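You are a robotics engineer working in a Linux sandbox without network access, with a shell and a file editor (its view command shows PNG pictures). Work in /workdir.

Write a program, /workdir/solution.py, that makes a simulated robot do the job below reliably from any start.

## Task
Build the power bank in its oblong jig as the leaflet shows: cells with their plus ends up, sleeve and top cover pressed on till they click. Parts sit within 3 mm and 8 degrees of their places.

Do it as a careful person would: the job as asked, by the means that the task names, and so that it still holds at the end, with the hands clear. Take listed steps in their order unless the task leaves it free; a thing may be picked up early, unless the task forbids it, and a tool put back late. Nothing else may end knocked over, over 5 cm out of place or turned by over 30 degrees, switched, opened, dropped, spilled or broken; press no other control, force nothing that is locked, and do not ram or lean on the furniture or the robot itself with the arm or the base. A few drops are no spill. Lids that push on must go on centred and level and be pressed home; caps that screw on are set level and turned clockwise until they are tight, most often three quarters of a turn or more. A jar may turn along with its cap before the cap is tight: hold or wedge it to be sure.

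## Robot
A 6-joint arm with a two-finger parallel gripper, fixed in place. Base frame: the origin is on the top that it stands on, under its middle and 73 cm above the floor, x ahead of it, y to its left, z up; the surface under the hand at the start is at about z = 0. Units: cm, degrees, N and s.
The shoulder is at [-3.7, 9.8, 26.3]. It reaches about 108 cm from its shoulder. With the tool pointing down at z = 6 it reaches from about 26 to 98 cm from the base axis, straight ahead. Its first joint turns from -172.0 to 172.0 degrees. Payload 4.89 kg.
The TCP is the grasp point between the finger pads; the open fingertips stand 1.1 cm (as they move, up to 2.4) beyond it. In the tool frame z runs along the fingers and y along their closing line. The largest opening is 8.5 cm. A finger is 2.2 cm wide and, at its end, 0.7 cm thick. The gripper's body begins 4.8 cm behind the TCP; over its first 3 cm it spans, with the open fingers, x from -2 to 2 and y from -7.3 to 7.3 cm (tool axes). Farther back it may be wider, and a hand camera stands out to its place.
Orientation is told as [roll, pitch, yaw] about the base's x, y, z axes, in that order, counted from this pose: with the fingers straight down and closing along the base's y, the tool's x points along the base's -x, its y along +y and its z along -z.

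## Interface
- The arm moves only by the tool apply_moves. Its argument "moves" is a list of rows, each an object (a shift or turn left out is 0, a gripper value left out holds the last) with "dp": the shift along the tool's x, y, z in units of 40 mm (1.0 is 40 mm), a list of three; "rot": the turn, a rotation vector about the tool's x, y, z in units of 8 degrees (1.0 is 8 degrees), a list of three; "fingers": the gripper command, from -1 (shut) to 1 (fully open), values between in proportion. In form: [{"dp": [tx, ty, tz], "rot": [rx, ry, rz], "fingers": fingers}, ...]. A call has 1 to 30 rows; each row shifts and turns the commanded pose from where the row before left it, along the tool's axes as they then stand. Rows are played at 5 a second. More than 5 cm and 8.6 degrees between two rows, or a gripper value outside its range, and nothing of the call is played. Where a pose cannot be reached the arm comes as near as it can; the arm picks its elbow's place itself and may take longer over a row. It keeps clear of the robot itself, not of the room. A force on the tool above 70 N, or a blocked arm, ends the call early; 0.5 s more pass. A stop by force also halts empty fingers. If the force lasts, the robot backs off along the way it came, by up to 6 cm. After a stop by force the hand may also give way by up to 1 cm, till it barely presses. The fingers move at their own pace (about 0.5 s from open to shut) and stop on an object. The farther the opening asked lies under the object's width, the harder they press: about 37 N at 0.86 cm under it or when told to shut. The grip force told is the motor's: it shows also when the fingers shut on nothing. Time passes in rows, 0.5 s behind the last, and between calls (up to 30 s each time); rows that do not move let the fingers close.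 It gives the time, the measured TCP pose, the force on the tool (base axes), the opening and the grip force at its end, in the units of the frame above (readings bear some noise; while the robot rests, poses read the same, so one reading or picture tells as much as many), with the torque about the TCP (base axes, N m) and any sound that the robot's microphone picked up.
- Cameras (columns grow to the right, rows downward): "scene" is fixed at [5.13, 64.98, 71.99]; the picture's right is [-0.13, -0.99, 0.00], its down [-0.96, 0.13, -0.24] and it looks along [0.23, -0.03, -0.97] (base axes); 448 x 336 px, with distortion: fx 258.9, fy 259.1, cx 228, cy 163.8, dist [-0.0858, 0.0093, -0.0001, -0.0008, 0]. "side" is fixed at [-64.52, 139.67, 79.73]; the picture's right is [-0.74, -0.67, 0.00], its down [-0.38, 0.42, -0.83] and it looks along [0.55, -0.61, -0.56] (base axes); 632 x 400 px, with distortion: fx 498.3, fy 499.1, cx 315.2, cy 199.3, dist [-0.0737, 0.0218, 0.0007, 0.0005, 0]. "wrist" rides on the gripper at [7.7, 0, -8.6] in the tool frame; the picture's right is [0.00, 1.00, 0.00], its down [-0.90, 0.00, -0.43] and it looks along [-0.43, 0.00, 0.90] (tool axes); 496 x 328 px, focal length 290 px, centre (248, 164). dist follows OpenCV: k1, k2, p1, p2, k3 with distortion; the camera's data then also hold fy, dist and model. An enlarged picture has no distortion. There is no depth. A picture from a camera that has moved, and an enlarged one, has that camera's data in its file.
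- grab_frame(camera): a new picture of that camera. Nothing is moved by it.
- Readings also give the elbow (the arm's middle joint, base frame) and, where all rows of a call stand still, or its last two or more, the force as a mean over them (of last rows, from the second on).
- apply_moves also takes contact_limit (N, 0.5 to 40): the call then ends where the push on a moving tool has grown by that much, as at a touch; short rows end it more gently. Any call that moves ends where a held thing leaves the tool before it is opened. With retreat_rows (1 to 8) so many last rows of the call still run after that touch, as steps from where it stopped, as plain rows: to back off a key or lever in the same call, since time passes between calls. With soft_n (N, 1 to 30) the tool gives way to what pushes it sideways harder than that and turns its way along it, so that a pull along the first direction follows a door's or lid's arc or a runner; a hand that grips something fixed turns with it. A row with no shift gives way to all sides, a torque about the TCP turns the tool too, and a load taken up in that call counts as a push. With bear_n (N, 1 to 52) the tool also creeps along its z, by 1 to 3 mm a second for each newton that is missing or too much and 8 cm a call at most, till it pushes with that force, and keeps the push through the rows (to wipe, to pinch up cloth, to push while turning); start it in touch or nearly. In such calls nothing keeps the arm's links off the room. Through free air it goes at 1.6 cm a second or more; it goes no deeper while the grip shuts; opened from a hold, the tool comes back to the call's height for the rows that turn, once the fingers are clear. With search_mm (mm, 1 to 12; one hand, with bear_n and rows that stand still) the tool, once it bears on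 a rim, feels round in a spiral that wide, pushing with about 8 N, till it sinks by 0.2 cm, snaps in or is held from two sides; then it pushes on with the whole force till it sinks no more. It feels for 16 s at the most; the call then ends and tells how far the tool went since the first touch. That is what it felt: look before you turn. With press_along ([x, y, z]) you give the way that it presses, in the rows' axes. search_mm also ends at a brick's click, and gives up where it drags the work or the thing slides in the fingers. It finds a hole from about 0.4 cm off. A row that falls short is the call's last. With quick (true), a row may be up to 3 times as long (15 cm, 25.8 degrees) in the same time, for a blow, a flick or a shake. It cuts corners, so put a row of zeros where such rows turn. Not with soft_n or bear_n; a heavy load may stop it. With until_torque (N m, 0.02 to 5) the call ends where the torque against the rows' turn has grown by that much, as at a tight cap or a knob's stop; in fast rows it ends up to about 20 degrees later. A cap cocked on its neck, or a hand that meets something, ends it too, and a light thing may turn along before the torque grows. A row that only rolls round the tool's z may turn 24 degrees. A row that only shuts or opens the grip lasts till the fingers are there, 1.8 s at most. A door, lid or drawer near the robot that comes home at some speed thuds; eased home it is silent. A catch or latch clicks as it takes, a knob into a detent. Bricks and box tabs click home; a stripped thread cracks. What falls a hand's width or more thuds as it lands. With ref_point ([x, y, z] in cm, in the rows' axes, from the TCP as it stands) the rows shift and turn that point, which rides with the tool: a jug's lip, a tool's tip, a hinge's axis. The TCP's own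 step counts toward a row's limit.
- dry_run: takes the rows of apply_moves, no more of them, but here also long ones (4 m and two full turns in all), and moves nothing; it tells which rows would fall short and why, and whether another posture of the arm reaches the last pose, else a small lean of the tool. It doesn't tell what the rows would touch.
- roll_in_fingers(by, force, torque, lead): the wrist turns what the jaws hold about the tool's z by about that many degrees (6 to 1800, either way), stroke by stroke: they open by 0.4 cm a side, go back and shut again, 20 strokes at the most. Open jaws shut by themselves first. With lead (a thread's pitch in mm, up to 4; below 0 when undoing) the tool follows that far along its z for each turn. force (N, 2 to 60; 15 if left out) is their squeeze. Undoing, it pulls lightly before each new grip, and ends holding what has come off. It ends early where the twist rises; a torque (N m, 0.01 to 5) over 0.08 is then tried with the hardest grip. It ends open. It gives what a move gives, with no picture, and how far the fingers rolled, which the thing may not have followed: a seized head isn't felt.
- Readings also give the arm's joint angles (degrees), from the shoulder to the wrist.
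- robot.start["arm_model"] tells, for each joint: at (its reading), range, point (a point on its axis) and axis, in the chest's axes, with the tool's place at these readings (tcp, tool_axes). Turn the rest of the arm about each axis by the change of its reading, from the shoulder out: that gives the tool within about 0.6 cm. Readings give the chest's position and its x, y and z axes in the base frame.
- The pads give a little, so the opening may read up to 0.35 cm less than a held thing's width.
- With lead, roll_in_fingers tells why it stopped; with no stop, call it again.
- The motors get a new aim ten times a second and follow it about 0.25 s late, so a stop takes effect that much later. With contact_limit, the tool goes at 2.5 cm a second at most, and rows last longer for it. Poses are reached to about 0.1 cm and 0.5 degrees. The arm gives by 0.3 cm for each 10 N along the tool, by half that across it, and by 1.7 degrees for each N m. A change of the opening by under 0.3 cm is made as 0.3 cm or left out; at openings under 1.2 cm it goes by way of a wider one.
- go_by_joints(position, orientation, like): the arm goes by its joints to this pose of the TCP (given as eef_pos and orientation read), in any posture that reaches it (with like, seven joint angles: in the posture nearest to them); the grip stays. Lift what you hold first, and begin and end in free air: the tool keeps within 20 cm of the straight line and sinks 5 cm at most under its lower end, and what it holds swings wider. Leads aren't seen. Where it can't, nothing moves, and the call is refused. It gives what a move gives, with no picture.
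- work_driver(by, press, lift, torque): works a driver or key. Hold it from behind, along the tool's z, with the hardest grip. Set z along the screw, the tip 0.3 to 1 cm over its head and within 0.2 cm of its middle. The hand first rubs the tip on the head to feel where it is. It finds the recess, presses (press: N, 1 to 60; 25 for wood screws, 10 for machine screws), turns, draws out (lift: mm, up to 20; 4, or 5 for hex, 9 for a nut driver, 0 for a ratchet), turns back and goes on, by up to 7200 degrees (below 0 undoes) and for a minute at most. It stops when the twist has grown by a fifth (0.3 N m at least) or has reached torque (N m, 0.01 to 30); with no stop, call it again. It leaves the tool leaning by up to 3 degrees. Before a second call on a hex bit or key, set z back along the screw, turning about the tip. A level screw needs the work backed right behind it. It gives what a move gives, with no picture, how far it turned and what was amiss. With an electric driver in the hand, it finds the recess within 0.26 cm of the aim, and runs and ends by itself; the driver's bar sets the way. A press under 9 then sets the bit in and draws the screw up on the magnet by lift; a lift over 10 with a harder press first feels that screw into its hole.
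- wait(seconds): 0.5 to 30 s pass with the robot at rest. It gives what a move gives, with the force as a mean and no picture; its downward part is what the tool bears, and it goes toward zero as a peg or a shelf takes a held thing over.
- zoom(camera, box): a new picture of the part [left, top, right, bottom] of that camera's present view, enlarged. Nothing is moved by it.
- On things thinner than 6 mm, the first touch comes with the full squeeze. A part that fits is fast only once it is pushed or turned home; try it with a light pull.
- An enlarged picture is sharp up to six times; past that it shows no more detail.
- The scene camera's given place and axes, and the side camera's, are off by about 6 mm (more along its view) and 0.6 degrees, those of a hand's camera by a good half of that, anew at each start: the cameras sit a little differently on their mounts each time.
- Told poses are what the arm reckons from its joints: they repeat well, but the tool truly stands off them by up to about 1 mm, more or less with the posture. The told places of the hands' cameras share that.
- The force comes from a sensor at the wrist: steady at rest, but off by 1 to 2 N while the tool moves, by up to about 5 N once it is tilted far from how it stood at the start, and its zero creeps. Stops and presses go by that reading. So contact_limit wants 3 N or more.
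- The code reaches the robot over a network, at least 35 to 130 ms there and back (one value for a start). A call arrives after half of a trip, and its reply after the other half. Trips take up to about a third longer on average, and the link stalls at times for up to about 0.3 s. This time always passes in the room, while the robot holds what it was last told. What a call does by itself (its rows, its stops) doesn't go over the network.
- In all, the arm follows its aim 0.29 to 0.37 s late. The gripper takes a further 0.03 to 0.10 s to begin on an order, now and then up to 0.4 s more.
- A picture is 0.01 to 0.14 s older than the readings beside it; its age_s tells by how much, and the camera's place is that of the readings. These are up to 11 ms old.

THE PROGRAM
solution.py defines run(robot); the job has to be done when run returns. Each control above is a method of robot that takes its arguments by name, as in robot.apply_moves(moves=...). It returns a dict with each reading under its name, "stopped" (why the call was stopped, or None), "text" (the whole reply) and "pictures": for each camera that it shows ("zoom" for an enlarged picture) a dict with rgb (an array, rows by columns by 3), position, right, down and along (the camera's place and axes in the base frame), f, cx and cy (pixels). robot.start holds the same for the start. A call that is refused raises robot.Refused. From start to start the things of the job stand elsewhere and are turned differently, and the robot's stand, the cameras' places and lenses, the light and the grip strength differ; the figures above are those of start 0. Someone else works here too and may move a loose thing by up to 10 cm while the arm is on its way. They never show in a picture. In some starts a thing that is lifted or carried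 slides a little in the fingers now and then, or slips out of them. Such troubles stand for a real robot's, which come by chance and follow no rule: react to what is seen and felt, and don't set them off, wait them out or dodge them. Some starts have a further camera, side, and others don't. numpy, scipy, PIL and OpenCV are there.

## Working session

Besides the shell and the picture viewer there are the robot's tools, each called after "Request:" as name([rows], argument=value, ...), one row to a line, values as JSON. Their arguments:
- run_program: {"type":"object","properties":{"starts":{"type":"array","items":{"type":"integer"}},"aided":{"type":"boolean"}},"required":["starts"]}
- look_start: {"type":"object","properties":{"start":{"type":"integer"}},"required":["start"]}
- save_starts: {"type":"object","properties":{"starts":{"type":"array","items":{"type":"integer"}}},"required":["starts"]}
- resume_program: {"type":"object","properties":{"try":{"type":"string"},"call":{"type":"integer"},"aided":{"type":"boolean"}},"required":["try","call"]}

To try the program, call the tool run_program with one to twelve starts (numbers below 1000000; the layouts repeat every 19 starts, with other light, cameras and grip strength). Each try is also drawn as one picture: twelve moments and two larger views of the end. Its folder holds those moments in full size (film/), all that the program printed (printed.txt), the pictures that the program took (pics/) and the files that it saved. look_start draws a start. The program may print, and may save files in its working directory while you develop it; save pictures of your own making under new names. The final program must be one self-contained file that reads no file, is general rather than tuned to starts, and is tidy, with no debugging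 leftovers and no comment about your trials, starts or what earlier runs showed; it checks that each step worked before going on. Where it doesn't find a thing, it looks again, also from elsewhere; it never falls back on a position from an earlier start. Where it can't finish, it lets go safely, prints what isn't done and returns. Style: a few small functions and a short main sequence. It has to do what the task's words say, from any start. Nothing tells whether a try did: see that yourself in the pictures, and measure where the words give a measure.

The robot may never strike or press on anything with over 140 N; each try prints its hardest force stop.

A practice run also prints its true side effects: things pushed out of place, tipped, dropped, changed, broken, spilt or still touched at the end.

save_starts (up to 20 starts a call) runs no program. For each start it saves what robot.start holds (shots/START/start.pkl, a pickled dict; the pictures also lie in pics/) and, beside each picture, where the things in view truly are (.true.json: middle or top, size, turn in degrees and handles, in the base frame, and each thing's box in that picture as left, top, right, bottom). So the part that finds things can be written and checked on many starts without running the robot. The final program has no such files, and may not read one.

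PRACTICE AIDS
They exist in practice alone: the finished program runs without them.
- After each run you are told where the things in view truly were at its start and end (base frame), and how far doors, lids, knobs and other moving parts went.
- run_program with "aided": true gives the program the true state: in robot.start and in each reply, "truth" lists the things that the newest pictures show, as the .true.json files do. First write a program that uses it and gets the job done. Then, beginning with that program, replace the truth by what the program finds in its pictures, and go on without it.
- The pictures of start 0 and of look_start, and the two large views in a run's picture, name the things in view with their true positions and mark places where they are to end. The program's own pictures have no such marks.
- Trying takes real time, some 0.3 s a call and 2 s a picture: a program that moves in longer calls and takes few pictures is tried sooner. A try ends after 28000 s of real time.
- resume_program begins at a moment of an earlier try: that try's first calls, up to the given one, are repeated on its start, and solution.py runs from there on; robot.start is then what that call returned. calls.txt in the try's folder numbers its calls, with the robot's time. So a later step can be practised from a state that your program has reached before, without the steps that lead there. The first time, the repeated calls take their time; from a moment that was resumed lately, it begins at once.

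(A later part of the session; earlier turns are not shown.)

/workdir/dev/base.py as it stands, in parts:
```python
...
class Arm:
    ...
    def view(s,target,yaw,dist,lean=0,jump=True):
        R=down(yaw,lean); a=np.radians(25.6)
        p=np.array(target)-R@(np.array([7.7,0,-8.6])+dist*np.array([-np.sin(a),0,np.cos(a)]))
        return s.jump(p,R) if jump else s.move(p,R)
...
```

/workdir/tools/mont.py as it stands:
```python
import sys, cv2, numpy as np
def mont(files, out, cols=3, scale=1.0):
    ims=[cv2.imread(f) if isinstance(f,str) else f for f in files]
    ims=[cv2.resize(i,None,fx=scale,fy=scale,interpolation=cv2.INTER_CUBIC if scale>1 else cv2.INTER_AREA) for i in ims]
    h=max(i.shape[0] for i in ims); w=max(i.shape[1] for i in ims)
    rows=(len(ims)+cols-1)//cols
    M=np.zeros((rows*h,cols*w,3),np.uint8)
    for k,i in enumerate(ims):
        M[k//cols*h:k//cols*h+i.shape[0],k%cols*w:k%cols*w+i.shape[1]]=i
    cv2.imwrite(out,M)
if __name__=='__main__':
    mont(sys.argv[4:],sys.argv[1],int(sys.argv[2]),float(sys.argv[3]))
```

View /workdir/tmp/a.png

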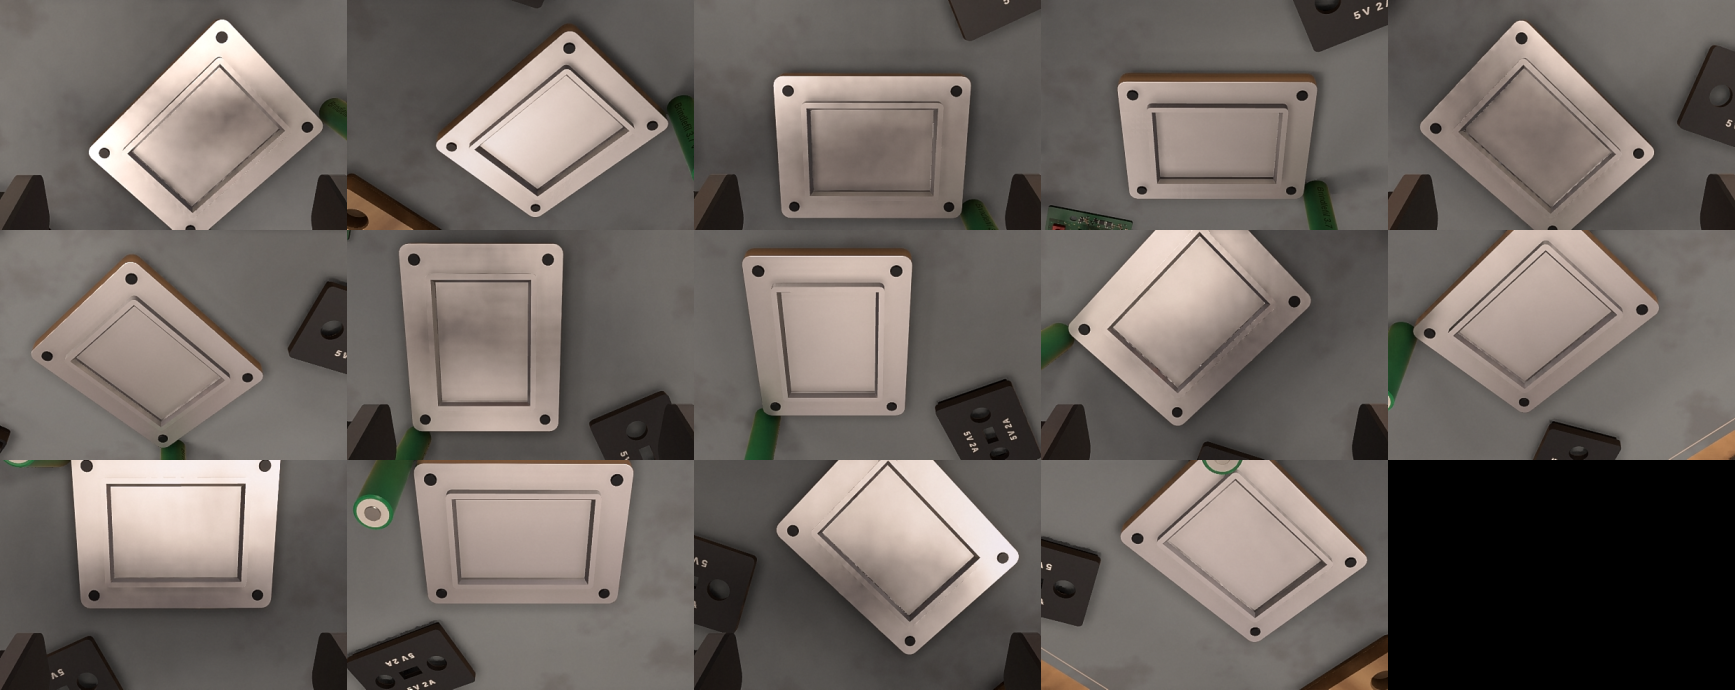

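```bash
cd /workdir; cat > tools/cal.py <<'EOF'
import pickle, numpy as np, cv2
from scipy.optimize import least_squares
from scipy.spatial.transform import Rotation as Rot
def camof(pic,d=np.zeros(6)):
    A=np.array([pic['right'],pic['down'],pic['along']]).T
    U,_,V=np.linalg.svd(A); A=U@V
    return pic['position']+A@d[:3], A@Rot.from_rotvec(d[3:],degrees=True).as_matrix()
def proj(pic,X,d=np.zeros(6)):
    c,A=camof(pic,d); q=(np.asarray(X)-c)@A
    return q[...,:2]/q[...,2:]*pic['f']+[pic['cx'],pic['cy']]
def back(pic,uv,z,d=np.zeros(6)):
    c,A=camof(pic,d); uv=np.asarray(uv,float)
    r=np.concatenate([(uv-[pic['cx'],pic['cy']])/pic['f'],np.ones(uv.shape[:-1]+(1,))],-1)@A.T
    return c+r*((z-c[2])/r[...,2:])
def screws(pic):
    g=cv2.GaussianBlur(pic['rgb'].astype(np.float32).mean(2),(0,0),0.7)
    bg=cv2.morphologyEx(g,cv2.MORPH_CLOSE,cv2.getStructuringElement(cv2.MORPH_ELLIPSE,(27,27)))
    m=(g<0.55*bg).astype(np.uint8); n,l,st,ce=cv2.connectedComponentsWithStats(m); out=[]
    for i in range(1,n):
        x,y,w,h,a=st[i]
        if 60<a<400 and a>0.68*w*h and 0.6<w/h<1.6 and x>2 and y>2 and x+w<493 and y+h<325:
            mm=cv2.dilate((l==i).astype(np.uint8),np.ones((5,5)))>0
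            lo=np.median(g[l==i]); hi=np.median(bg[l==i]); wt=np.clip((0.9*hi-g)/(0.9*hi-1.3*lo),0,1)*mm
            yy,xx=np.mgrid[:g.shape[0],:g.shape[1]]; out.append([(wt*xx).sum()/wt.sum()+.5,(wt*yy).sum()/wt.sum()+.5])
    return np.array(out)
def calib(L,c0,verbose=True):
    obs=[]
    for e in L:
        if e['tag']!='jig': continue
        for uv in screws(e['pic']):
            X=back(e['pic'],uv,1.0); r=X[:2]-c0
            if 5<np.hypot(*r)<7.8: obs.append((e['pic'],uv,int(r[0]>0)*2+int(r[1]>0),X))
    X0=np.array([np.median([o[3] for o in obs if o[2]==k],0) for k in range(4)])
    def res(x): return np.concatenate([(proj(p,x[6:].reshape(4,3)[k],x[:6])-uv)/p['f']*np.linalg.norm(p['position']-X0[k]) for p,uv,k,_ in obs])
    s=least_squares(res,np.r_[np.zeros(6),X0.ravel()],loss='soft_l1',f_scale=0.02)
    if verbose:
        print(len(obs),np.round(s.x[:6],3),'rms',s.fun.std(),'sd',np.round(np.sqrt(np.diag(np.linalg.inv(s.jac.T@s.jac)))*s.fun.std(),3)[:9]); print(np.round(s.x[6:].reshape(4,3),3))
    return s.x[:6],s.x[6:].reshape(4,3),s
if __name__=='__main__':
    L=pickle.load(open('runs/006_start12/log.pkl','rb'))
    d,X,s=calib(L,[66,17]); print(np.round(s.fun.reshape(-1,2)*10,2).tolist())
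    print(L[0]['pic']['f'],L[0]['pic']['cx'],L[0]['pic']['cy'])
EOF
python3 tools/cal.py
```

```text
numpy/_core/fromnumeric.py:3860: RuntimeWarning: Mean of empty slice.
  return _methods._mean(a, axis=axis, dtype=dtype,
numpy/_core/_methods.py:144: RuntimeWarning: invalid value encountered in scalar divide
  ret = ret.dtype.type(ret / rcount)
Traceback (most recent call last):
  File "/workdir/tools/cal.py", line 41, in <module>
    d,X,s=calib(L,[66,17]); print(np.round(s.fun.reshape(-1,2)*10,2).tolist())
          ~~~~~^^^^^^^^^^^
  File "/workdir/tools/cal.py", line 33, in calib
    X0=np.array([np.median([o[3] for o in obs if o[2]==k],0) for k in range(4)])
ValueError: setting an array element with a sequence. The requested array has an inhomogeneous shape after 1 dimensions. The detected shape was (4,) + inhomogeneous part.
```

```bash
cd /workdir; cat > tmp/t.py <<'EOF'
import sys; sys.path.insert(0,'tools')
from cal import *
L=pickle.load(open('runs/006_start12/log.pkl','rb'))
for e in L[:14]:
    s=screws(e['pic']); print(e['pic']['f'],e['pic']['cx'],e['pic']['cy'],np.round(back(e['pic'],s,1.0)[:,:2],1).tolist() if len(s) else None)
EOF
python3 tmp/t.py
```

```text
561.3 248.0 165.9 [[73.4, 18.3], [73.4, 10.6], [63.3, 18.3]]
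791.9 246.6 164.0 [[73.4, 18.3], [73.3, 10.6], [63.2, 18.3], [63.2, 10.6]]
561.3 248.0 165.0 [[63.3, 18.5], [73.4, 18.5], [63.3, 10.8], [73.4, 10.7]]
793.9 246.6 165.4 [[63.2, 18.4], [73.4, 18.4], [63.2, 10.7], [73.3, 10.7]]
562.3 249.0 165.0 [[63.2, 18.6], [63.1, 10.9], [73.2, 18.6]]
791.9 248.0 164.0 [[63.1, 18.6], [63.1, 10.8], [73.2, 18.6], [73.2, 10.8]]
561.3 248.0 165.0 [[63.0, 10.8], [63.0, 18.6], [73.1, 10.8], [73.1, 18.5]]
791.9 248.0 161.3 [[63.0, 10.8], [63.0, 18.6], [73.1, 10.8], [73.1, 18.5]]
561.3 248.0 165.0 [[62.9, 18.4], [72.9, 10.7], [72.9, 18.4]]
793.9 249.4 165.4 [[62.9, 18.4], [73.0, 10.7], [73.0, 18.4]]
562.3 249.0 163.0 [[62.9, 18.3], [73.0, 18.3]]
798.3 250.8 162.6 [[73.0, 10.5], [62.9, 10.6], [73.1, 18.3], [63.0, 18.3]]
561.3 246.1 163.0 [[73.1, 18.1], [63.0, 10.4], [63.1, 18.1]]
798.3 248.0 162.6 [[73.2, 18.2], [63.0, 10.5], [63.1, 18.2]]
```

```bash
cd /workdir; sed -i 's/\[66,17\]/[68.1,14.5]/' tools/cal.py; python3 tools/cal.py
```

```text
48 [-0.304  0.15  -0.306 -0.024  0.246 -0.322] rms 0.01592307323804006 sd [0.018 0.029 0.126 0.1   0.035 0.191 0.026 0.03  0.06 ]
[[63.093 10.57   1.158]
 [63.052 18.347  1.163]
 [73.269 10.617  1.162]
 [73.225 18.405  1.169]]
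[[-0.16, -0.03], [-0.13, 0.0], [-0.13, -0.02], [-0.04, -0.21], [0.06, -0.15], [0.09, -0.34], [0.05, -0.32], [-0.14, -0.18], [-0.2, -0.2], [-0.2, -0.13], [-0.22, -0.17], [0.06, -0.07], [-0.02, -0.02], [0.04, -0.09], [0.02, 0.01], [0.18, -0.1], [0.08, -0.06], [0.19, -0.06], [-0.2, 0.21], [-0.14, 0.13], [-0.21, 0.26], [-0.24, 0.2], [0.12, 0.16], [0.09, 0.12], [0.14, 0.19], [0.14, 0.22], [-0.32, 0.14], [-0.33, 0.23], [-0.24, 0.11], [-0.32, 0.27], [0.0, 0.17], [-0.19, 0.31], [-0.1, 0.39], [0.01, -0.06], [0.15, -0.13], [0.05, -0.12], [0.1, -0.12], [0.01, -0.11], [0.14, -0.06], [0.08, 0.06], [0.2, -0.03], [0.12, 0.03], [0.03, -0.06], [0.1, -0.0], [0.09, 0.03], [0.23, -0.04], [0.16, 0.02], [0.21, -0.03]]
561.3 248.0 165.9
```

```bash
cd /workdir; cat > tmp/t.py <<'EOF'
import sys; sys.path.insert(0,'tools')
from cal import *
from mont import mont
L=pickle.load(open('runs/006_start12/log.pkl','rb'))
print([(i,e['tag']) for i,e in enumerate(L)][14:])
f=lambda e:(255*(e['pic']['rgb'][:,:,::-1]/255.)**.7).astype(np.uint8)
mont([f(L[i]) for i in (15,17,19,21,23,25,27,30,32,37,39,41,42,44,45,46) if i<len(L)],'tmp/a.png',4,1)
EOF
python3 tmp/t.py
```

```text
[(14, 'black bottom cap'), (15, 'black bottom cap'), (16, 'black bottom cap'), (17, 'black bottom cap'), (18, 'black top cover'), (19, 'black top cover'), (20, 'black top cover'), (21, 'black top cover'), (22, 'green converter board'), (23, 'green converter board'), (24, 'green converter board'), (25, 'green converter board'), (26, 'blue contact plate'), (27, 'blue contact plate'), (28, 'blue contact plate'), (29, 'orange cell spacer'), (30, 'orange cell spacer'), (31, 'orange cell spacer'), (32, 'orange cell spacer'), (33, 'teal case sleeve'), (34, 'teal case sleeve'), (35, 'teal case sleeve'), (36, 'yellow cell spacer'), (37, 'yellow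 cell spacer'), (38, 'yellow cell spacer'), (39, 'yellow cell spacer'), (40, 'red push cap'), (41, 'red push cap'), (42, 'red push cap'), (43, 'green round cell'), (44, 'green round cell'), (45, 'green round cell'), (46, 'green round cell')]
```

View /workdir/tmp/a.png

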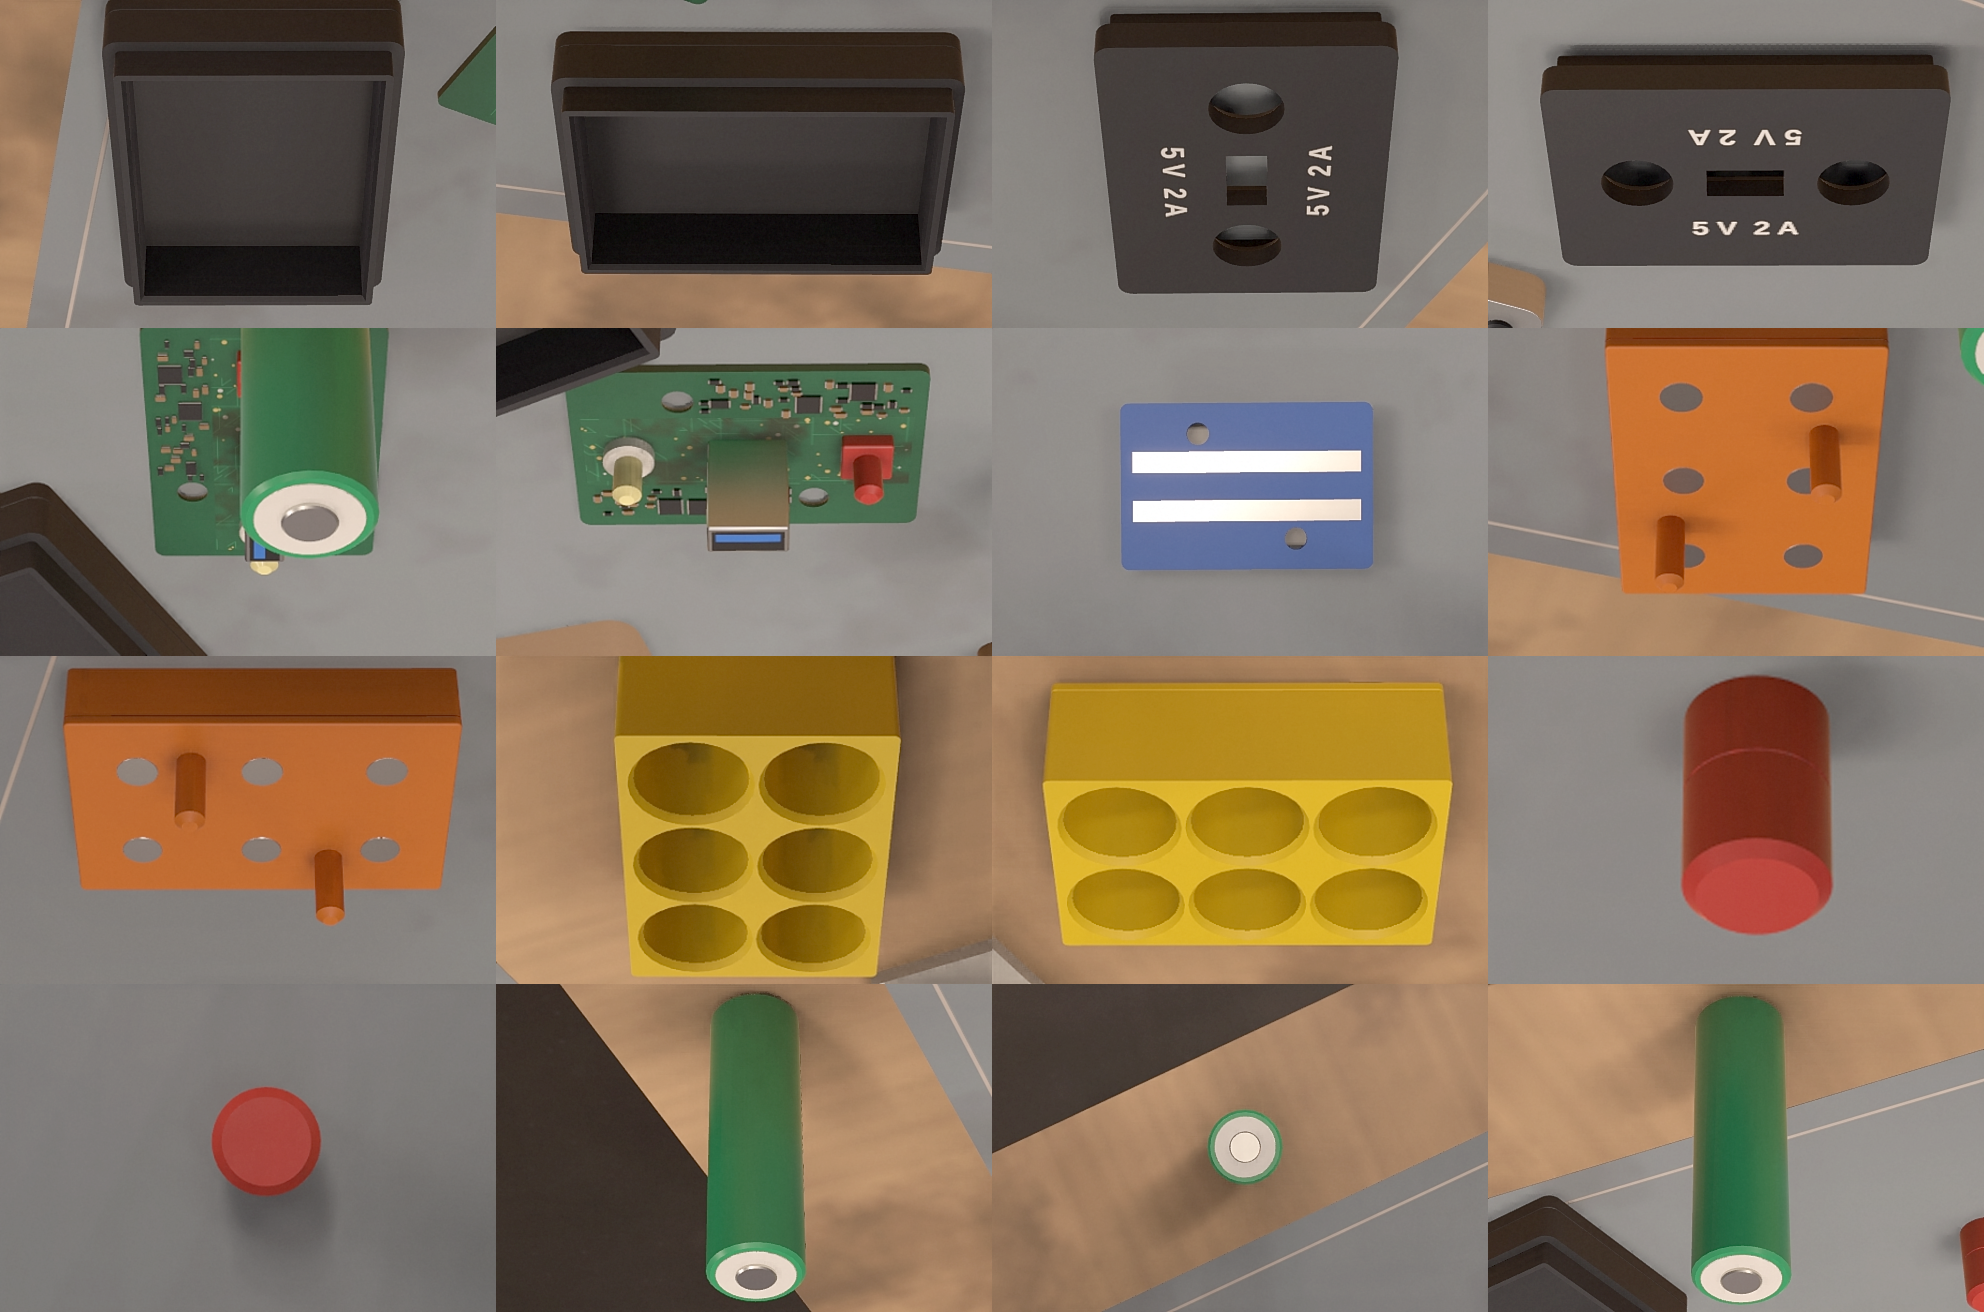

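```bash
cd /workdir; cat > dev/vis.py <<'EOF'
import numpy as np, cv2
from scipy.spatial.transform import Rotation as Rot
from scipy.optimize import least_squares

def pose(p=(0, 0, 0), yaw=0.0, pitch=0.0, roll=0.0):
    T = np.eye(4)
    T[:3, :3] = Rot.from_euler('xyz', [roll, pitch, yaw], degrees=True).as_matrix()
    T[:3, 3] = p
    return T
def twist(d):
    T = pose(d[:3]); T[:3, :3] = Rot.from_rotvec(d[3:], degrees=True).as_matrix(); return T
def apply(T, X): return X @ T[:3, :3].T + T[:3, 3]
inv = np.linalg.inv
def yaw_of(T): return np.degrees(np.arctan2(T[1, 0], T[0, 0]))
def box(w, d, z0, z1, r=0.05, x=0, y=0): return (x, y, w / 2, d / 2, r, z0, z1)
def rod(d, z0, z1, x=0, y=0): return box(d, d, z0, z1, d / 2, x, y)
def distance(solid, X):
    x, y, a, b, r, z0, z1 = solid
    u, v = abs(X[..., 0] - x) - a + r, abs(X[..., 1] - y) - b + r
    side = np.hypot(np.maximum(u, 0), np.maximum(v, 0)) + np.minimum(np.maximum(u, v), 0) - r
    end = np.maximum(z0 - X[..., 2], X[..., 2] - z1)
    return np.hypot(np.maximum(side, 0), np.maximum(end, 0)) + np.minimum(np.maximum(side, end), 0)
def outline(solid, n=360):
    x, y, a, b, r = solid[:5]
    t = np.radians(np.arange(n) + 0.5) * 360 / n
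    N = np.c_[np.cos(t), np.sin(t)]
    return np.sign(N) * [a - r, b - r] + r * N + [x, y], N
def rim(solid, z, step):
    P = outline(solid)[0]; P = np.r_[P, P[:1]]
    s = np.r_[0, np.cumsum(np.linalg.norm(np.diff(P, axis=0), axis=1))]
    t = np.linspace(0, s[-1], max(12, int(s[-1] / step)), endpoint=False) + 0.03
    a, b = (np.c_[np.interp(u, s, P[:, 0]), np.interp(u, s, P[:, 1]), np.full(len(t), z)] for u in (t, t + 0.01))
    return a, (b - a) / 0.01
def hidden(solids, X, eye):
    way = eye - X; way /= np.linalg.norm(way, axis=1, keepdims=True)
    path = X[:, None] + way[:, None] * np.geomspace(0.08, 12, 50)[:, None]
    return np.any([distance(s, path).min(1) < -0.015 for s in solids], axis=0)
def edges(solids, eye, step=0.2):
    out = []
    for k, s in enumerate(solids):
        parts = [rim(s, z, step) for z in {s[5], s[6]}]
        P, N = outline(s)
        facing = ((eye[:2] - P) * N).sum(1) > 0
        z = np.arange(s[5] + step / 2, s[6], step)
        for p in P[facing != np.roll(facing, 1)]:
            parts.append((np.c_[np.tile(p, (len(z), 1)), z], np.tile([0, 0, 1.0], (len(z), 1))))
        out += [(a, b, np.full(len(a), k)) for a, b in parts]
    X, D, K = (np.concatenate(c) for c in zip(*out))
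    keep = ~hidden(solids, X, eye)
    return X[keep], D[keep], K[keep]
class View:
    def __init__(self, pic, mount=np.zeros(6)):
        self.rgb = pic['rgb']
        self.img = cv2.GaussianBlur(np.log(pic['rgb'].astype(np.float32) + 25), (0, 0), 0.8)
        self.told = pose(pic['position'])
        self.told[:3, :3] = Rot.from_matrix(np.array([pic['right'], pic['down'], pic['along']]).T).as_matrix()
        self.T = self.told @ twist(mount)
        self.f, self.centre = pic['f'], np.array([pic['cx'], pic['cy']]) - 0.5
    def project(self, X, T=None):
        q = apply(inv(self.T if T is None else T), X)
        return q[..., :2] / q[..., 2:] * self.f + self.centre
    def sample(self, uv, img=None):
        uv = uv.astype(np.float32)
        return cv2.remap(self.img if img is None else img, uv[..., 0], uv[..., 1], cv2.INTER_LINEAR, borderMode=cv2.BORDER_REPLICATE)
def probe(view, solids, T, reach):
    X, D, K = edges(solids, apply(inv(T), view.T[:3, 3]))
    uv = view.project(apply(T, X))
    ok = ((uv > 3) & (uv < np.array(view.img.shape[1::-1]) - 4)).all(1)
    X, D, K, uv = X[ok], D[ok], K[ok], uv[ok]
    t = view.project(apply(T, X + 0.01 * D)) - uv; t /= np.linalg.norm(t, axis=1, keepdims=True)
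    n = t[:, ::-1] * [1, -1]
    s = np.arange(-reach - 1, reach + 2)
    prof = sum(view.sample(uv[:, None] + n[:, None] * s[:, None] + k * t[:, None]) for k in (-3,-1.5, 0, 1.5,3)) / 5
    g = np.linalg.norm(prof[:, 2:] - prof[:, :-2], axis=2)
    J = np.stack([((view.project(apply(T @ twist(d), X)) - uv) * n).sum(1) * 100 for d in np.eye(6) / 100], 1)
    return X, uv, n, g, J, K
def peaks(g, width):
    reach = g.shape[1] // 2
    s = np.arange(1 - reach, reach)
    top = (g[:, 1:-1] >= g[:, :-2]) & (g[:, 1:-1] > g[:, 2:]) & (g[:, 1:-1] > 0.04)
    merit = top * np.sqrt(g[:, 1:-1]) * np.exp(-0.5 * (s / width) ** 2)
    k = merit.argmax(1); i = np.arange(len(g))
    a, b, c = g[i, k], g[i, k + 1], g[i, k + 2]
    return s[k] + 0.5 * (a - c) / np.minimum(a - 2 * b + c, -1e-9), np.where(merit[i, k] > 1e-3, b / (b + 0.1), 0)
def fit(solids, views, T0, spread):
    rng = np.random.default_rng(0); spread = np.array(spread, float); d = np.zeros(6)
    for reach, scale in ((40, 1), (16, 0.3)):
        P = [probe(v, solids, T0 @ twist(d), reach) for v in views]
        g, J = (np.concatenate([p[k] for p in P]) for k in (3, 4))
        g = g / (g + 0.1); m, sd = np.zeros(6), spread * scale
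        for blur in np.array([3, 2.5,2, 1.5, 1, 1]):
            G = cv2.GaussianBlur(g, (0, 1), blur); tries = m + rng.normal(size=(1500, 6)) * sd
            k = np.clip(np.rint(J @ tries.T).astype(int) + reach, 0, 2 * reach)
            best = tries[np.argsort(-np.take_along_axis(G, k, 1).mean(0))[:25]]
            m, sd = best[:5].mean(0), best.std(0) * 1.3
        d = d + m
    for width in (2.5, 1.5, 1.2, 1.2):
        P = [probe(v, solids, T0 @ twist(d), 6) for v in views]
        g, J = (np.concatenate([p[k] for p in P]) for k in (3, 4))
        off, w = peaks(g, width); w = w / (1 + (off / width) ** 2) ** 2
        free = spread > 0; A = J[:, free]; prior = np.diag(spread[free] ** -2.0)
        d[free] += np.linalg.solve(A.T @ (A * w[:, None]) + prior, A.T @ (w * off) - prior @ d[free])
    return T0 @ twist(d), float(np.mean((abs(off) < 1.5) & (w > 0)))
def draw(view, solids, T, k=2):
    im = cv2.resize((255*(view.rgb[:, :, ::-1]/255.)**.75).astype(np.uint8), None, fx=k, fy=k, interpolation=cv2.INTER_CUBIC)
    X, uv, n, g, J, K = probe(view, solids, T, 6); off, w = peaks(g, 1.2)
    for p, o, ww in zip(uv, off, w):
        cv2.circle(im, tuple(np.rint(((p + .5) * k - .5)*16).astype(int)), 16, (0, 255, 0) if ww > 0 and abs(o) < 1.5 else (0, 0, 255), -1, cv2.LINE_AA, 4)
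    return im
EOF
cat > tmp/t.py <<'EOF'
import sys; sys.path[:0]=['tools','dev']
import pickle
from vis import *
from mont import mont
L=pickle.load(open('runs/006_start12/log.pkl','rb'))
M=np.array([-0.304,0.15,-0.306,-0.024,0.246,-0.322])
def rect(v,T,z,w,h,res=70):
    xs,ys=np.meshgrid((np.arange(int(w*res))+.5)/res-w/2,h/2-(np.arange(int(h*res))+.5)/res)
    uv=v.project(apply(T,np.stack([xs,ys,np.full_like(xs,z)],-1)))
    im=v.sample(uv,v.rgb)[:,:,::-1].copy()
    for x in np.arange(-7,8): cv2.line(im,(int((x+w/2)*res),0),(int((x+w/2)*res),15),(0,255,255),1)
    for x in np.arange(-7,8): cv2.line(im,(0,int((x+h/2)*res)),(15,int((x+h/2)*res)),(0,255,255),1)
    return im
T=pose([68.16,14.485,0],0.3)
mont([rect(View(L[i]['pic'],M),T,1.16,13,11,55) for i in (2,3,6,7)],'tmp/a.png',2,1)
EOF
python3 tmp/t.py
```

```text
(no output)
```

View /workdir/tmp/a.png

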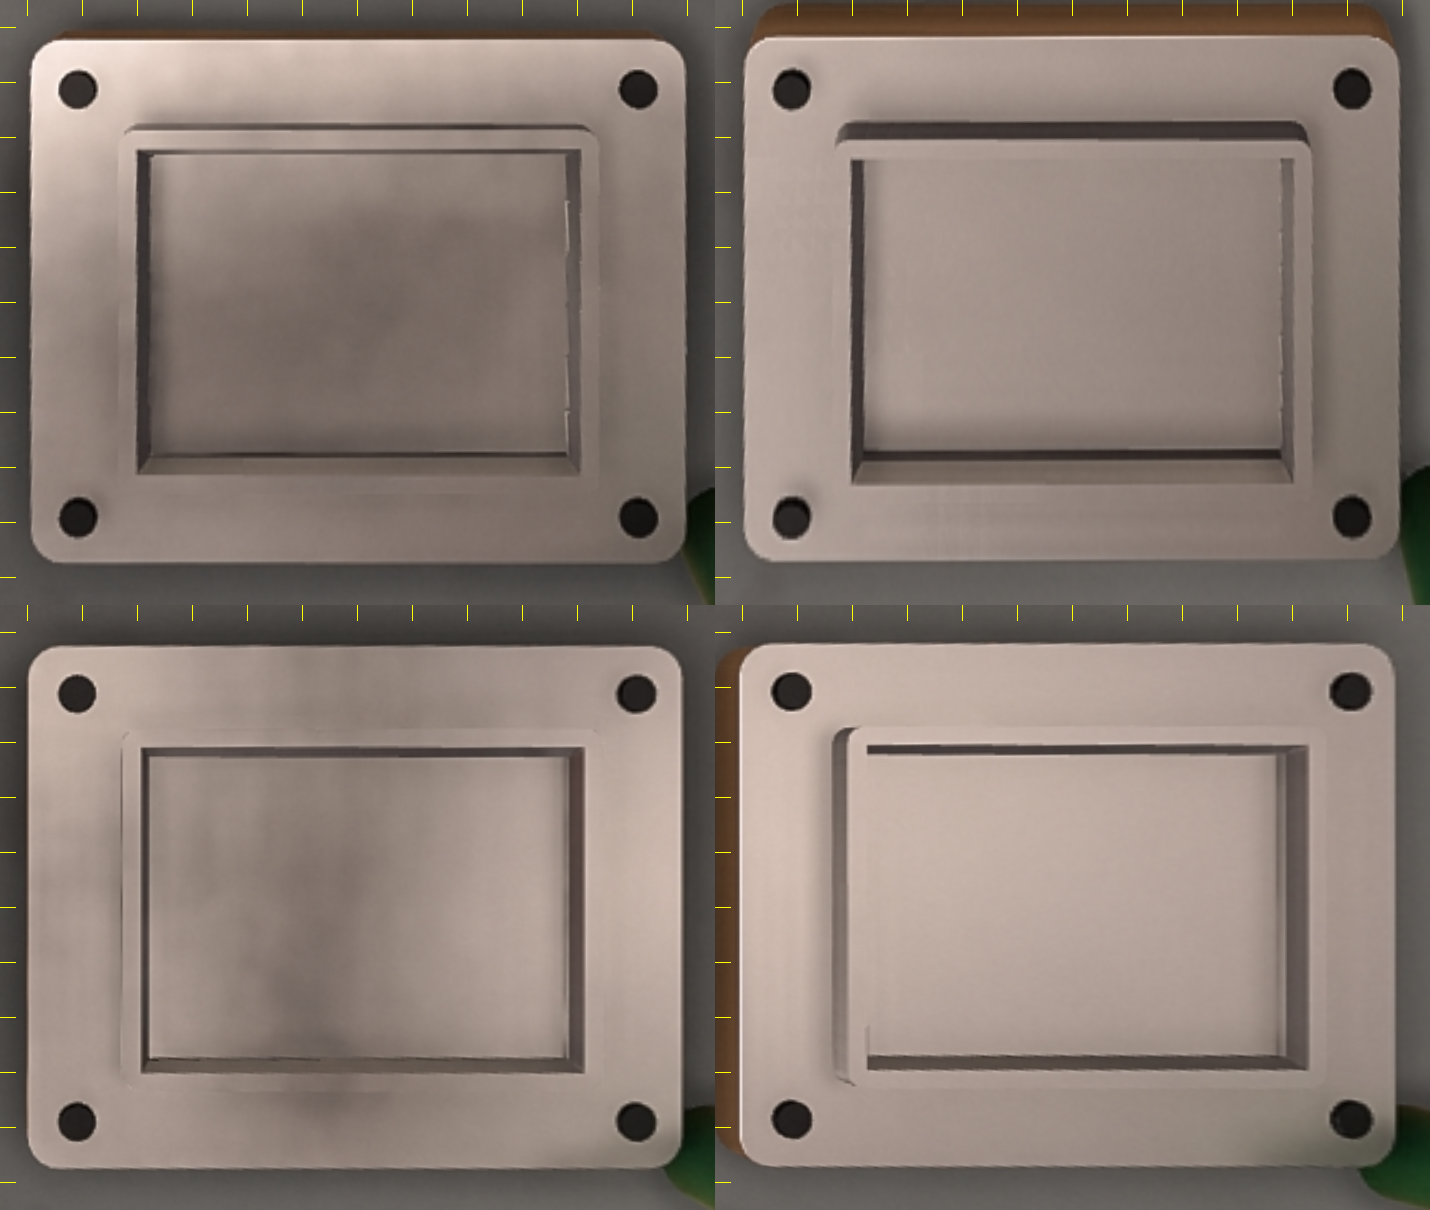

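```bash
cd /workdir; cat > tools/dims.py <<'EOF'
import sys; sys.path[:0]=['tools','dev']
import pickle
from vis import *
from mont import mont
def fitdims(make,p0,views,T0,fixed=(),spread=(.2,.2,0,0,0,2)):
    names=[k for k in p0 if k not in fixed]; p=dict(p0)
    T,sup=fit(make(**p),views,T0,spread)
    for width in (5,4,3,2,1.5,1.5,1.2):
        S=make(**p); obs=[]
        for v in views:
            X,uv,n,g,J,K=probe(v,S,T,12); off,w=peaks(g,width)
            top=np.abs(X[:,2]-np.array([S[k][6] for k in K]))<1e-6; bot=np.abs(X[:,2]-np.array([S[k][5] for k in K]))<1e-6
            ok=(w>0)&(abs(off)<2*width)&(top|bot)
            t=uv+n*off[:,None]; r=np.c_[(t-v.centre)/v.f,np.ones(len(t))]@v.T[:3,:3].T
            obs.append((np.tile(v.T[:3,3],(ok.sum(),1)),r[ok],K[ok],top[ok]))
        C,R,K,top=(np.concatenate(c) for c in zip(*obs))
        def res(x):
            q=dict(p); q.update(zip(names,x[3:])); S=np.array(make(**q),float)[K]; Ti=inv(T@pose([x[0],x[1],0],x[2]))
            c=apply(Ti,C); r=R@Ti[:3,:3].T; z=np.where(top,S[:,6],S[:,5]); X=c+r*((z-c[:,2])/r[:,2])[:,None]
            u,v=abs(X[:,0]-S[:,0])-S[:,2]+S[:,4],abs(X[:,1]-S[:,1])-S[:,3]+S[:,4]
            return np.r_[np.hypot(np.maximum(u,0),np.maximum(v,0))+np.minimum(np.maximum(u,v),0)-S[:,4],0.02*(x[3:]-[p0[k] for k in names]),1e-3*x[2]]
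        s=least_squares(res,np.r_[0,0,0,[p[k] for k in names]],loss='soft_l1',f_scale=0.015)
        T=T@pose([s.x[0],s.x[1],0],s.x[2]); p.update(zip(names,s.x[3:]))
    print({k:round(float(v),3) for k,v in p.items()},'rms %.3f'%s.fun.std(),np.round(T[:3,3],2),round(yaw_of(T),1))
    return p,T
if __name__=='__main__':
    L=pickle.load(open('runs/006_start12/log.pkl','rb'))
    M=np.array([-0.304,0.15,-0.306,-0.024,0.246,-0.322]); ims=[]
    def go(tag,make,p0,c,yaw,show=(0,1),**k):
        V=[View(e['pic'],M) for e in L if e['tag']==tag]; print(tag,end=' ')
        p,T=fitdims(make,p0,V,pose(c,yaw),**k)
        ims.extend(draw(V[i],make(**p),T,1) for i in show)
    go('jig',lambda w,d,h,r,iw,id,ih,ow,od,sx,sy,sd,sh,z0:[box(w,d,z0,h,r),box(iw,id,ih,ih,.01),box(ow,od,h,ih,.3)]+[rod(sd,h,sh,i*sx,j*sy) for i in(-1,1) for j in(-1,1)],dict(w=11.9,d=9.5,h=1.1,r=.6,iw=8,id=5.9,ih=1.5,ow=8.6,od=6.5,sx=5.09,sy=3.89,sd=.7,sh=1.2,z0=0),[68.16,14.485,0],.3,show=(7,))
    go('black bottom cap',lambda w,d,h,r,lw,ld,lh,iw,id,z0:[box(w,d,z0,h,r),box(lw,ld,h,lh,.1),box(iw,id,lh,lh,.01)],dict(w=7.5,d=5.4,h=1.2,r=.3,lw=7.1,ld=5,lh=1.8,iw=6.8,id=4.7,z0=0),[62.4,-.7,0],11,show=(2,3))
    go('black top cover',lambda w,d,h,r,f,lw,ld,hx,hd,sw,sd,z0:[box(w,d,f,h,r),box(lw,ld,z0,f,.1),rod(hd,h,h,hx),rod(hd,h,h,-hx),box(sw,sd,h,h,.01)],dict(w=7.5,d=5.4,h=1.1,r=.3,f=.6,lw=7.,ld=4.9,hx=2.1,hd=1.4,sw=1.5,sd=.8,z0=0),[75.8,25.4,0],25,show=(3,))
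    go('green converter board',lambda w,d,h,r,uw,ud,uh,px,py,hd,bx,bw,bh,sd,sh,ld,lh:[box(w,d,0,h,r),box(uw,ud,h,uh),rod(hd,h,h,px,-py),rod(hd,h,h,-px,py),box(bw,bw,h,bh,x=bx),rod(ld,h,lh,-bx),rod(sd,bh,sh,bx),rod(sd,lh,sh,-bx)],dict(w=6.2,d=4.1,h=.16,r=.2,uw=1.35,ud=.6,uh=2.2,px=1.2,py=1.3,hd=.56,bx=2.1,bw=.9,bh=.5,sd=.5,sh=1.2,ld=.9,lh=.4),[58.3,5.3,0],164,show=(2,3))
    go('blue contact plate',lambda w,d,h,r,px,py,hd,sw,sd,sy:[box(w,d,1.0,h,r),rod(hd,h,h,px,-py),rod(hd,h,h,-px,py),box(sw,sd,h,h,.01,y=sy),box(sw,sd,h,h,.01,y=-sy)],dict(w=6.2,d=4.1,h=1.35,r=.2,px=1.2,py=1.3,hd=.56,sw=5.6,sd=.5,sy=.6),[84.5,4.3,0],18,show=(1,2))
    go('orange cell spacer',lambda w,d,h,px,py,pd,ph,cx,cy,cd,z0:[box(w,d,z0,h),rod(pd,h,ph,px,-py),rod(pd,h,ph,-px,py)]+[rod(cd,h,h,i*cx,j*cy) for i in(-1,0,1) for j in(-1,1)],dict(w=6.6,d=4.5,h=1.3,px=1.2,py=1.3,pd=.5,ph=2.55,cx=2.1,cy=1.05,cd=.7,z0=0),[74.4,.5,0],108,show=(2,3))
    go('yellow cell spacer',lambda w,d,h,cx,cy,cd,z0:[box(w,d,z0,h)]+[rod(cd,h,h,i*cx,j*cy) for i in(-1,0,1) for j in(-1,1)],dict(w=6.6,d=4.5,h=2.2,cx=2.1,cy=1.05,cd=2.05,z0=0),[46.2,38.8,0],-26,show=(2,3))
    go('red push cap',lambda d,h,td,th,z0:[rod(d,z0,h),rod(td,th,th)],dict(d=1.3,h=1.9,td=1.05,th=2,z0=0),[50.6,1.7,0],0,show=(0,))
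    go('green round cell',lambda d,h,wd,wh,bd,bh,z0:[rod(d,z0,h),rod(wd,wh,wh),rod(bd,bh,bh)],dict(d=1.82,h=6.35,wd=1.5,wh=6.42,bd=.75,bh=6.5,z0=0),[52.9,-7.4,0],0,show=(1,))
    go('teal case sleeve',lambda w,d,h,z0:[box(w,d,z0,h,.01)],dict(w=7.4,d=8.2,h=5.4,z0=0),[90.3,20.6,0],-93,show=(0,1))
    mont(ims,'tmp/a.png',4,1)
EOF
python3 tools/dims.py
```

```text
jig {'w': 11.954, 'd': 9.555, 'h': 1.063, 'r': 0.633, 'iw': 7.923, 'id': 5.836, 'ih': 1.561, 'ow': 8.577, 'od': 6.475, 'sx': 5.091, 'sy': 3.891, 'sd': 0.659, 'sh': 1.168, 'z0': 0.071} rms 0.022 [68.16 14.49  0.  ] 0.3
black bottom cap {'w': 7.503, 'd': 5.415, 'h': 1.237, 'r': 0.329, 'lw': 7.306, 'ld': 4.955, 'lh': 1.831, 'iw': 6.792, 'id': 4.681, 'z0': 0.073} rms 0.019 [62.57 -0.76  0.  ] 11.6
black top cover {'w': 7.5, 'd': 5.406, 'h': 1.174, 'r': 0.329, 'f': 0.57, 'lw': 6.985, 'ld': 4.924, 'hx': 2.091, 'hd': 1.393, 'sw': 1.495, 'sd': 0.775, 'z0': 0.085} rms 0.017 [75.93 25.33  0.  ] 25.8
green converter board {'w': 6.19, 'd': 4.099, 'h': 0.244, 'r': 0.238, 'uw': 1.362, 'ud': 0.658, 'uh': 2.207, 'px': 1.194, 'py': 1.298, 'hd': 0.535, 'bx': 2.096, 'bw': 0.865, 'bh': 0.528, 'sd': 0.489, 'sh': 1.236, 'ld': 0.903, 'lh': 0.514} rms 0.016 [58.5   5.32  0.  ] 164.8
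blue contact plate {'w': 6.194, 'd': 4.089, 'h': 1.461, 'r': 0.22, 'px': 1.195, 'py': 1.297, 'hd': 0.531, 'sw': 5.627, 'sd': 0.511, 'sy': 0.6} rms 0.021 [84.61  4.25  0.  ] 18.8
orange cell spacer {'w': 6.576, 'd': 4.474, 'h': 1.402, 'px': 1.196, 'py': 1.3, 'pd': 0.496, 'ph': 2.587, 'cx': 2.114, 'cy': 1.056, 'cd': 0.697, 'z0': 0.144} rms 0.017 [74.52  0.48  0.  ] 108.2
yellow cell spacer {'w': 6.59, 'd': 4.497, 'h': 2.228, 'cx': 2.114, 'cy': 1.058, 'cd': 2.042, 'z0': 0.084} rms 0.017 [46.39 38.79  0.  ] -25.6
red push cap {'d': 1.296, 'h': 1.899, 'td': 1.058, 'th': 2.018, 'z0': 0.052} rms 0.011 [50.74  1.69  0.  ] -0.0
green round cell {'d': 1.818, 'h': 6.369, 'wd': 1.478, 'wh': 6.444, 'bd': 0.686, 'bh': 6.524, 'z0': 0.102} rms 0.024 [53.1  -7.39  0.  ] 0.4
teal case sleeve {'w': 7.274, 'd': 8.175, 'h': 5.499, 'z0': 0.0} rms 0.024 [90.46 20.51  0.  ] -92.5
```

View /workdir/tmp/a.png

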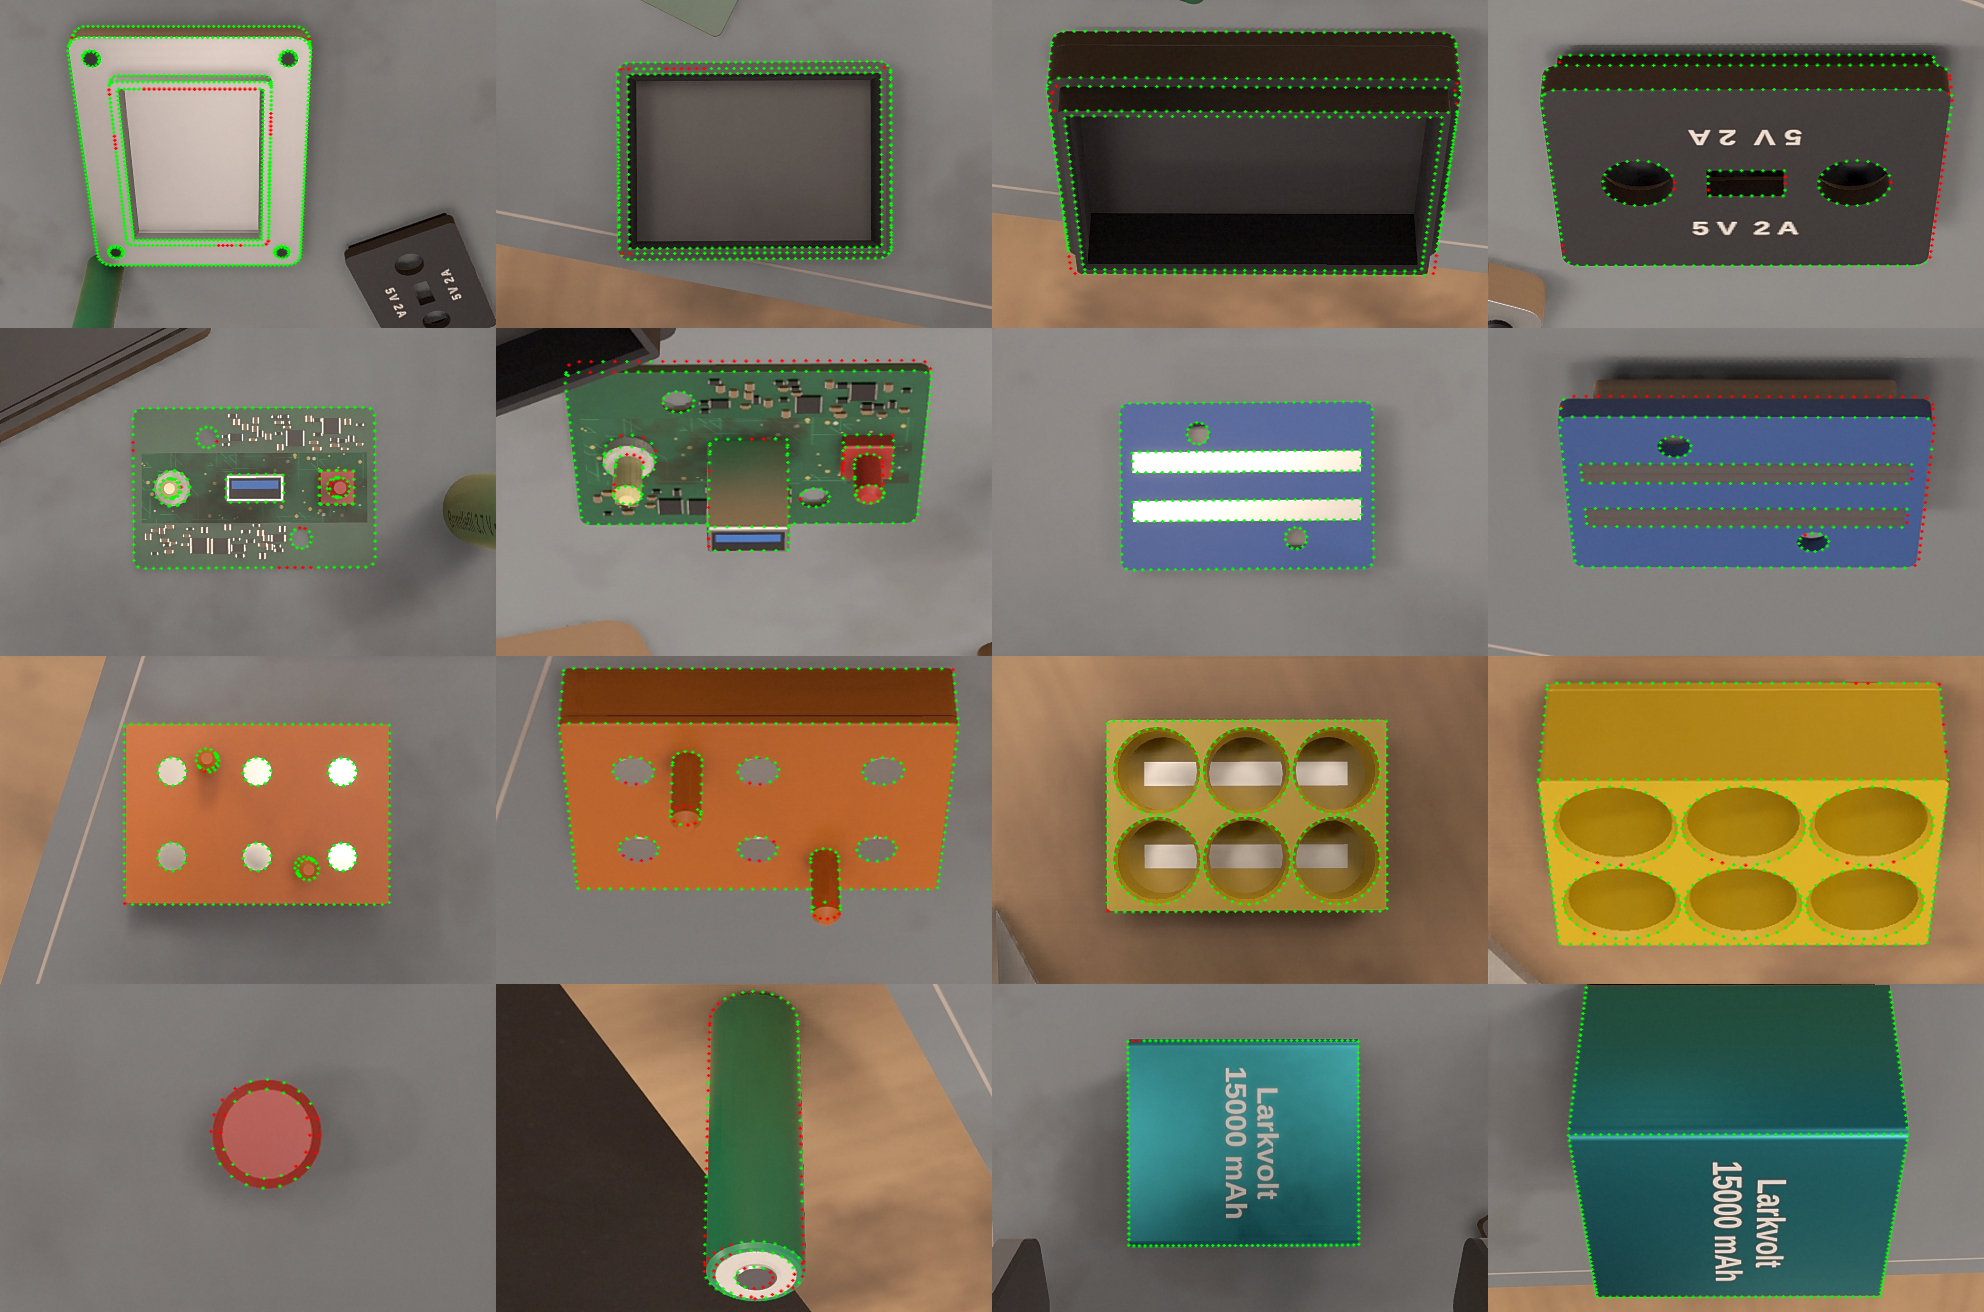

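Request:
save_starts(starts=[19,20,21,22,23,24,25,26,27,28,29,30,31,32,33,34,35,36,37])

```text
shots/19: start.pkl, pics/000_scene.true.json, pics/000_wrist.true.json, pics/000_side.true.json
shots/20: start.pkl, pics/000_scene.true.json, pics/000_wrist.true.json, pics/000_side.true.json
shots/21: start.pkl, pics/000_scene.true.json, pics/000_wrist.true.json, pics/000_side.true.json
shots/22: start.pkl, pics/000_scene.true.json, pics/000_wrist.true.json, pics/000_side.true.json
shots/23: start.pkl, pics/000_scene.true.json, pics/000_wrist.true.json, pics/000_side.true.json
shots/24: start.pkl, pics/000_scene.true.json, pics/000_wrist.true.json, pics/000_side.true.json
shots/25: start.pkl, pics/000_scene.true.json, pics/000_wrist.true.json, pics/000_side.true.json
shots/26: start.pkl, pics/000_scene.true.json, pics/000_wrist.true.json, pics/000_side.true.json
shots/27: start.pkl, pics/000_scene.true.json, pics/000_wrist.true.json, pics/000_side.true.json
shots/28: start.pkl, pics/000_scene.true.json, pics/000_wrist.true.json, pics/000_side.true.json
shots/29: start.pkl, pics/000_scene.true.json, pics/000_wrist.true.json, pics/000_side.true.json
shots/30: start.pkl, pics/000_scene.true.json, pics/000_wrist.true.json, pics/000_side.true.json
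shots/31: start.pkl, pics/000_scene.true.json, pics/000_wrist.true.json, pics/000_side.true.json
shots/32: start.pkl, pics/000_scene.true.json, pics/000_wrist.true.json, pics/000_side.true.json
shots/33: start.pkl, pics/000_scene.true.json, pics/000_wrist.true.json, pics/000_side.true.json
shots/34: start.pkl, pics/000_scene.true.json, pics/000_wrist.true.json, pics/000_side.true.json
shots/35: start.pkl, pics/000_scene.true.json, pics/000_wrist.true.json, pics/000_side.true.json
shots/36: start.pkl, pics/000_scene.true.json, pics/000_wrist.true.json, pics/000_side.true.json
shots/37: start.pkl, pics/000_scene.true.json, pics/000_wrist.true.json, pics/000_side.true.json
```

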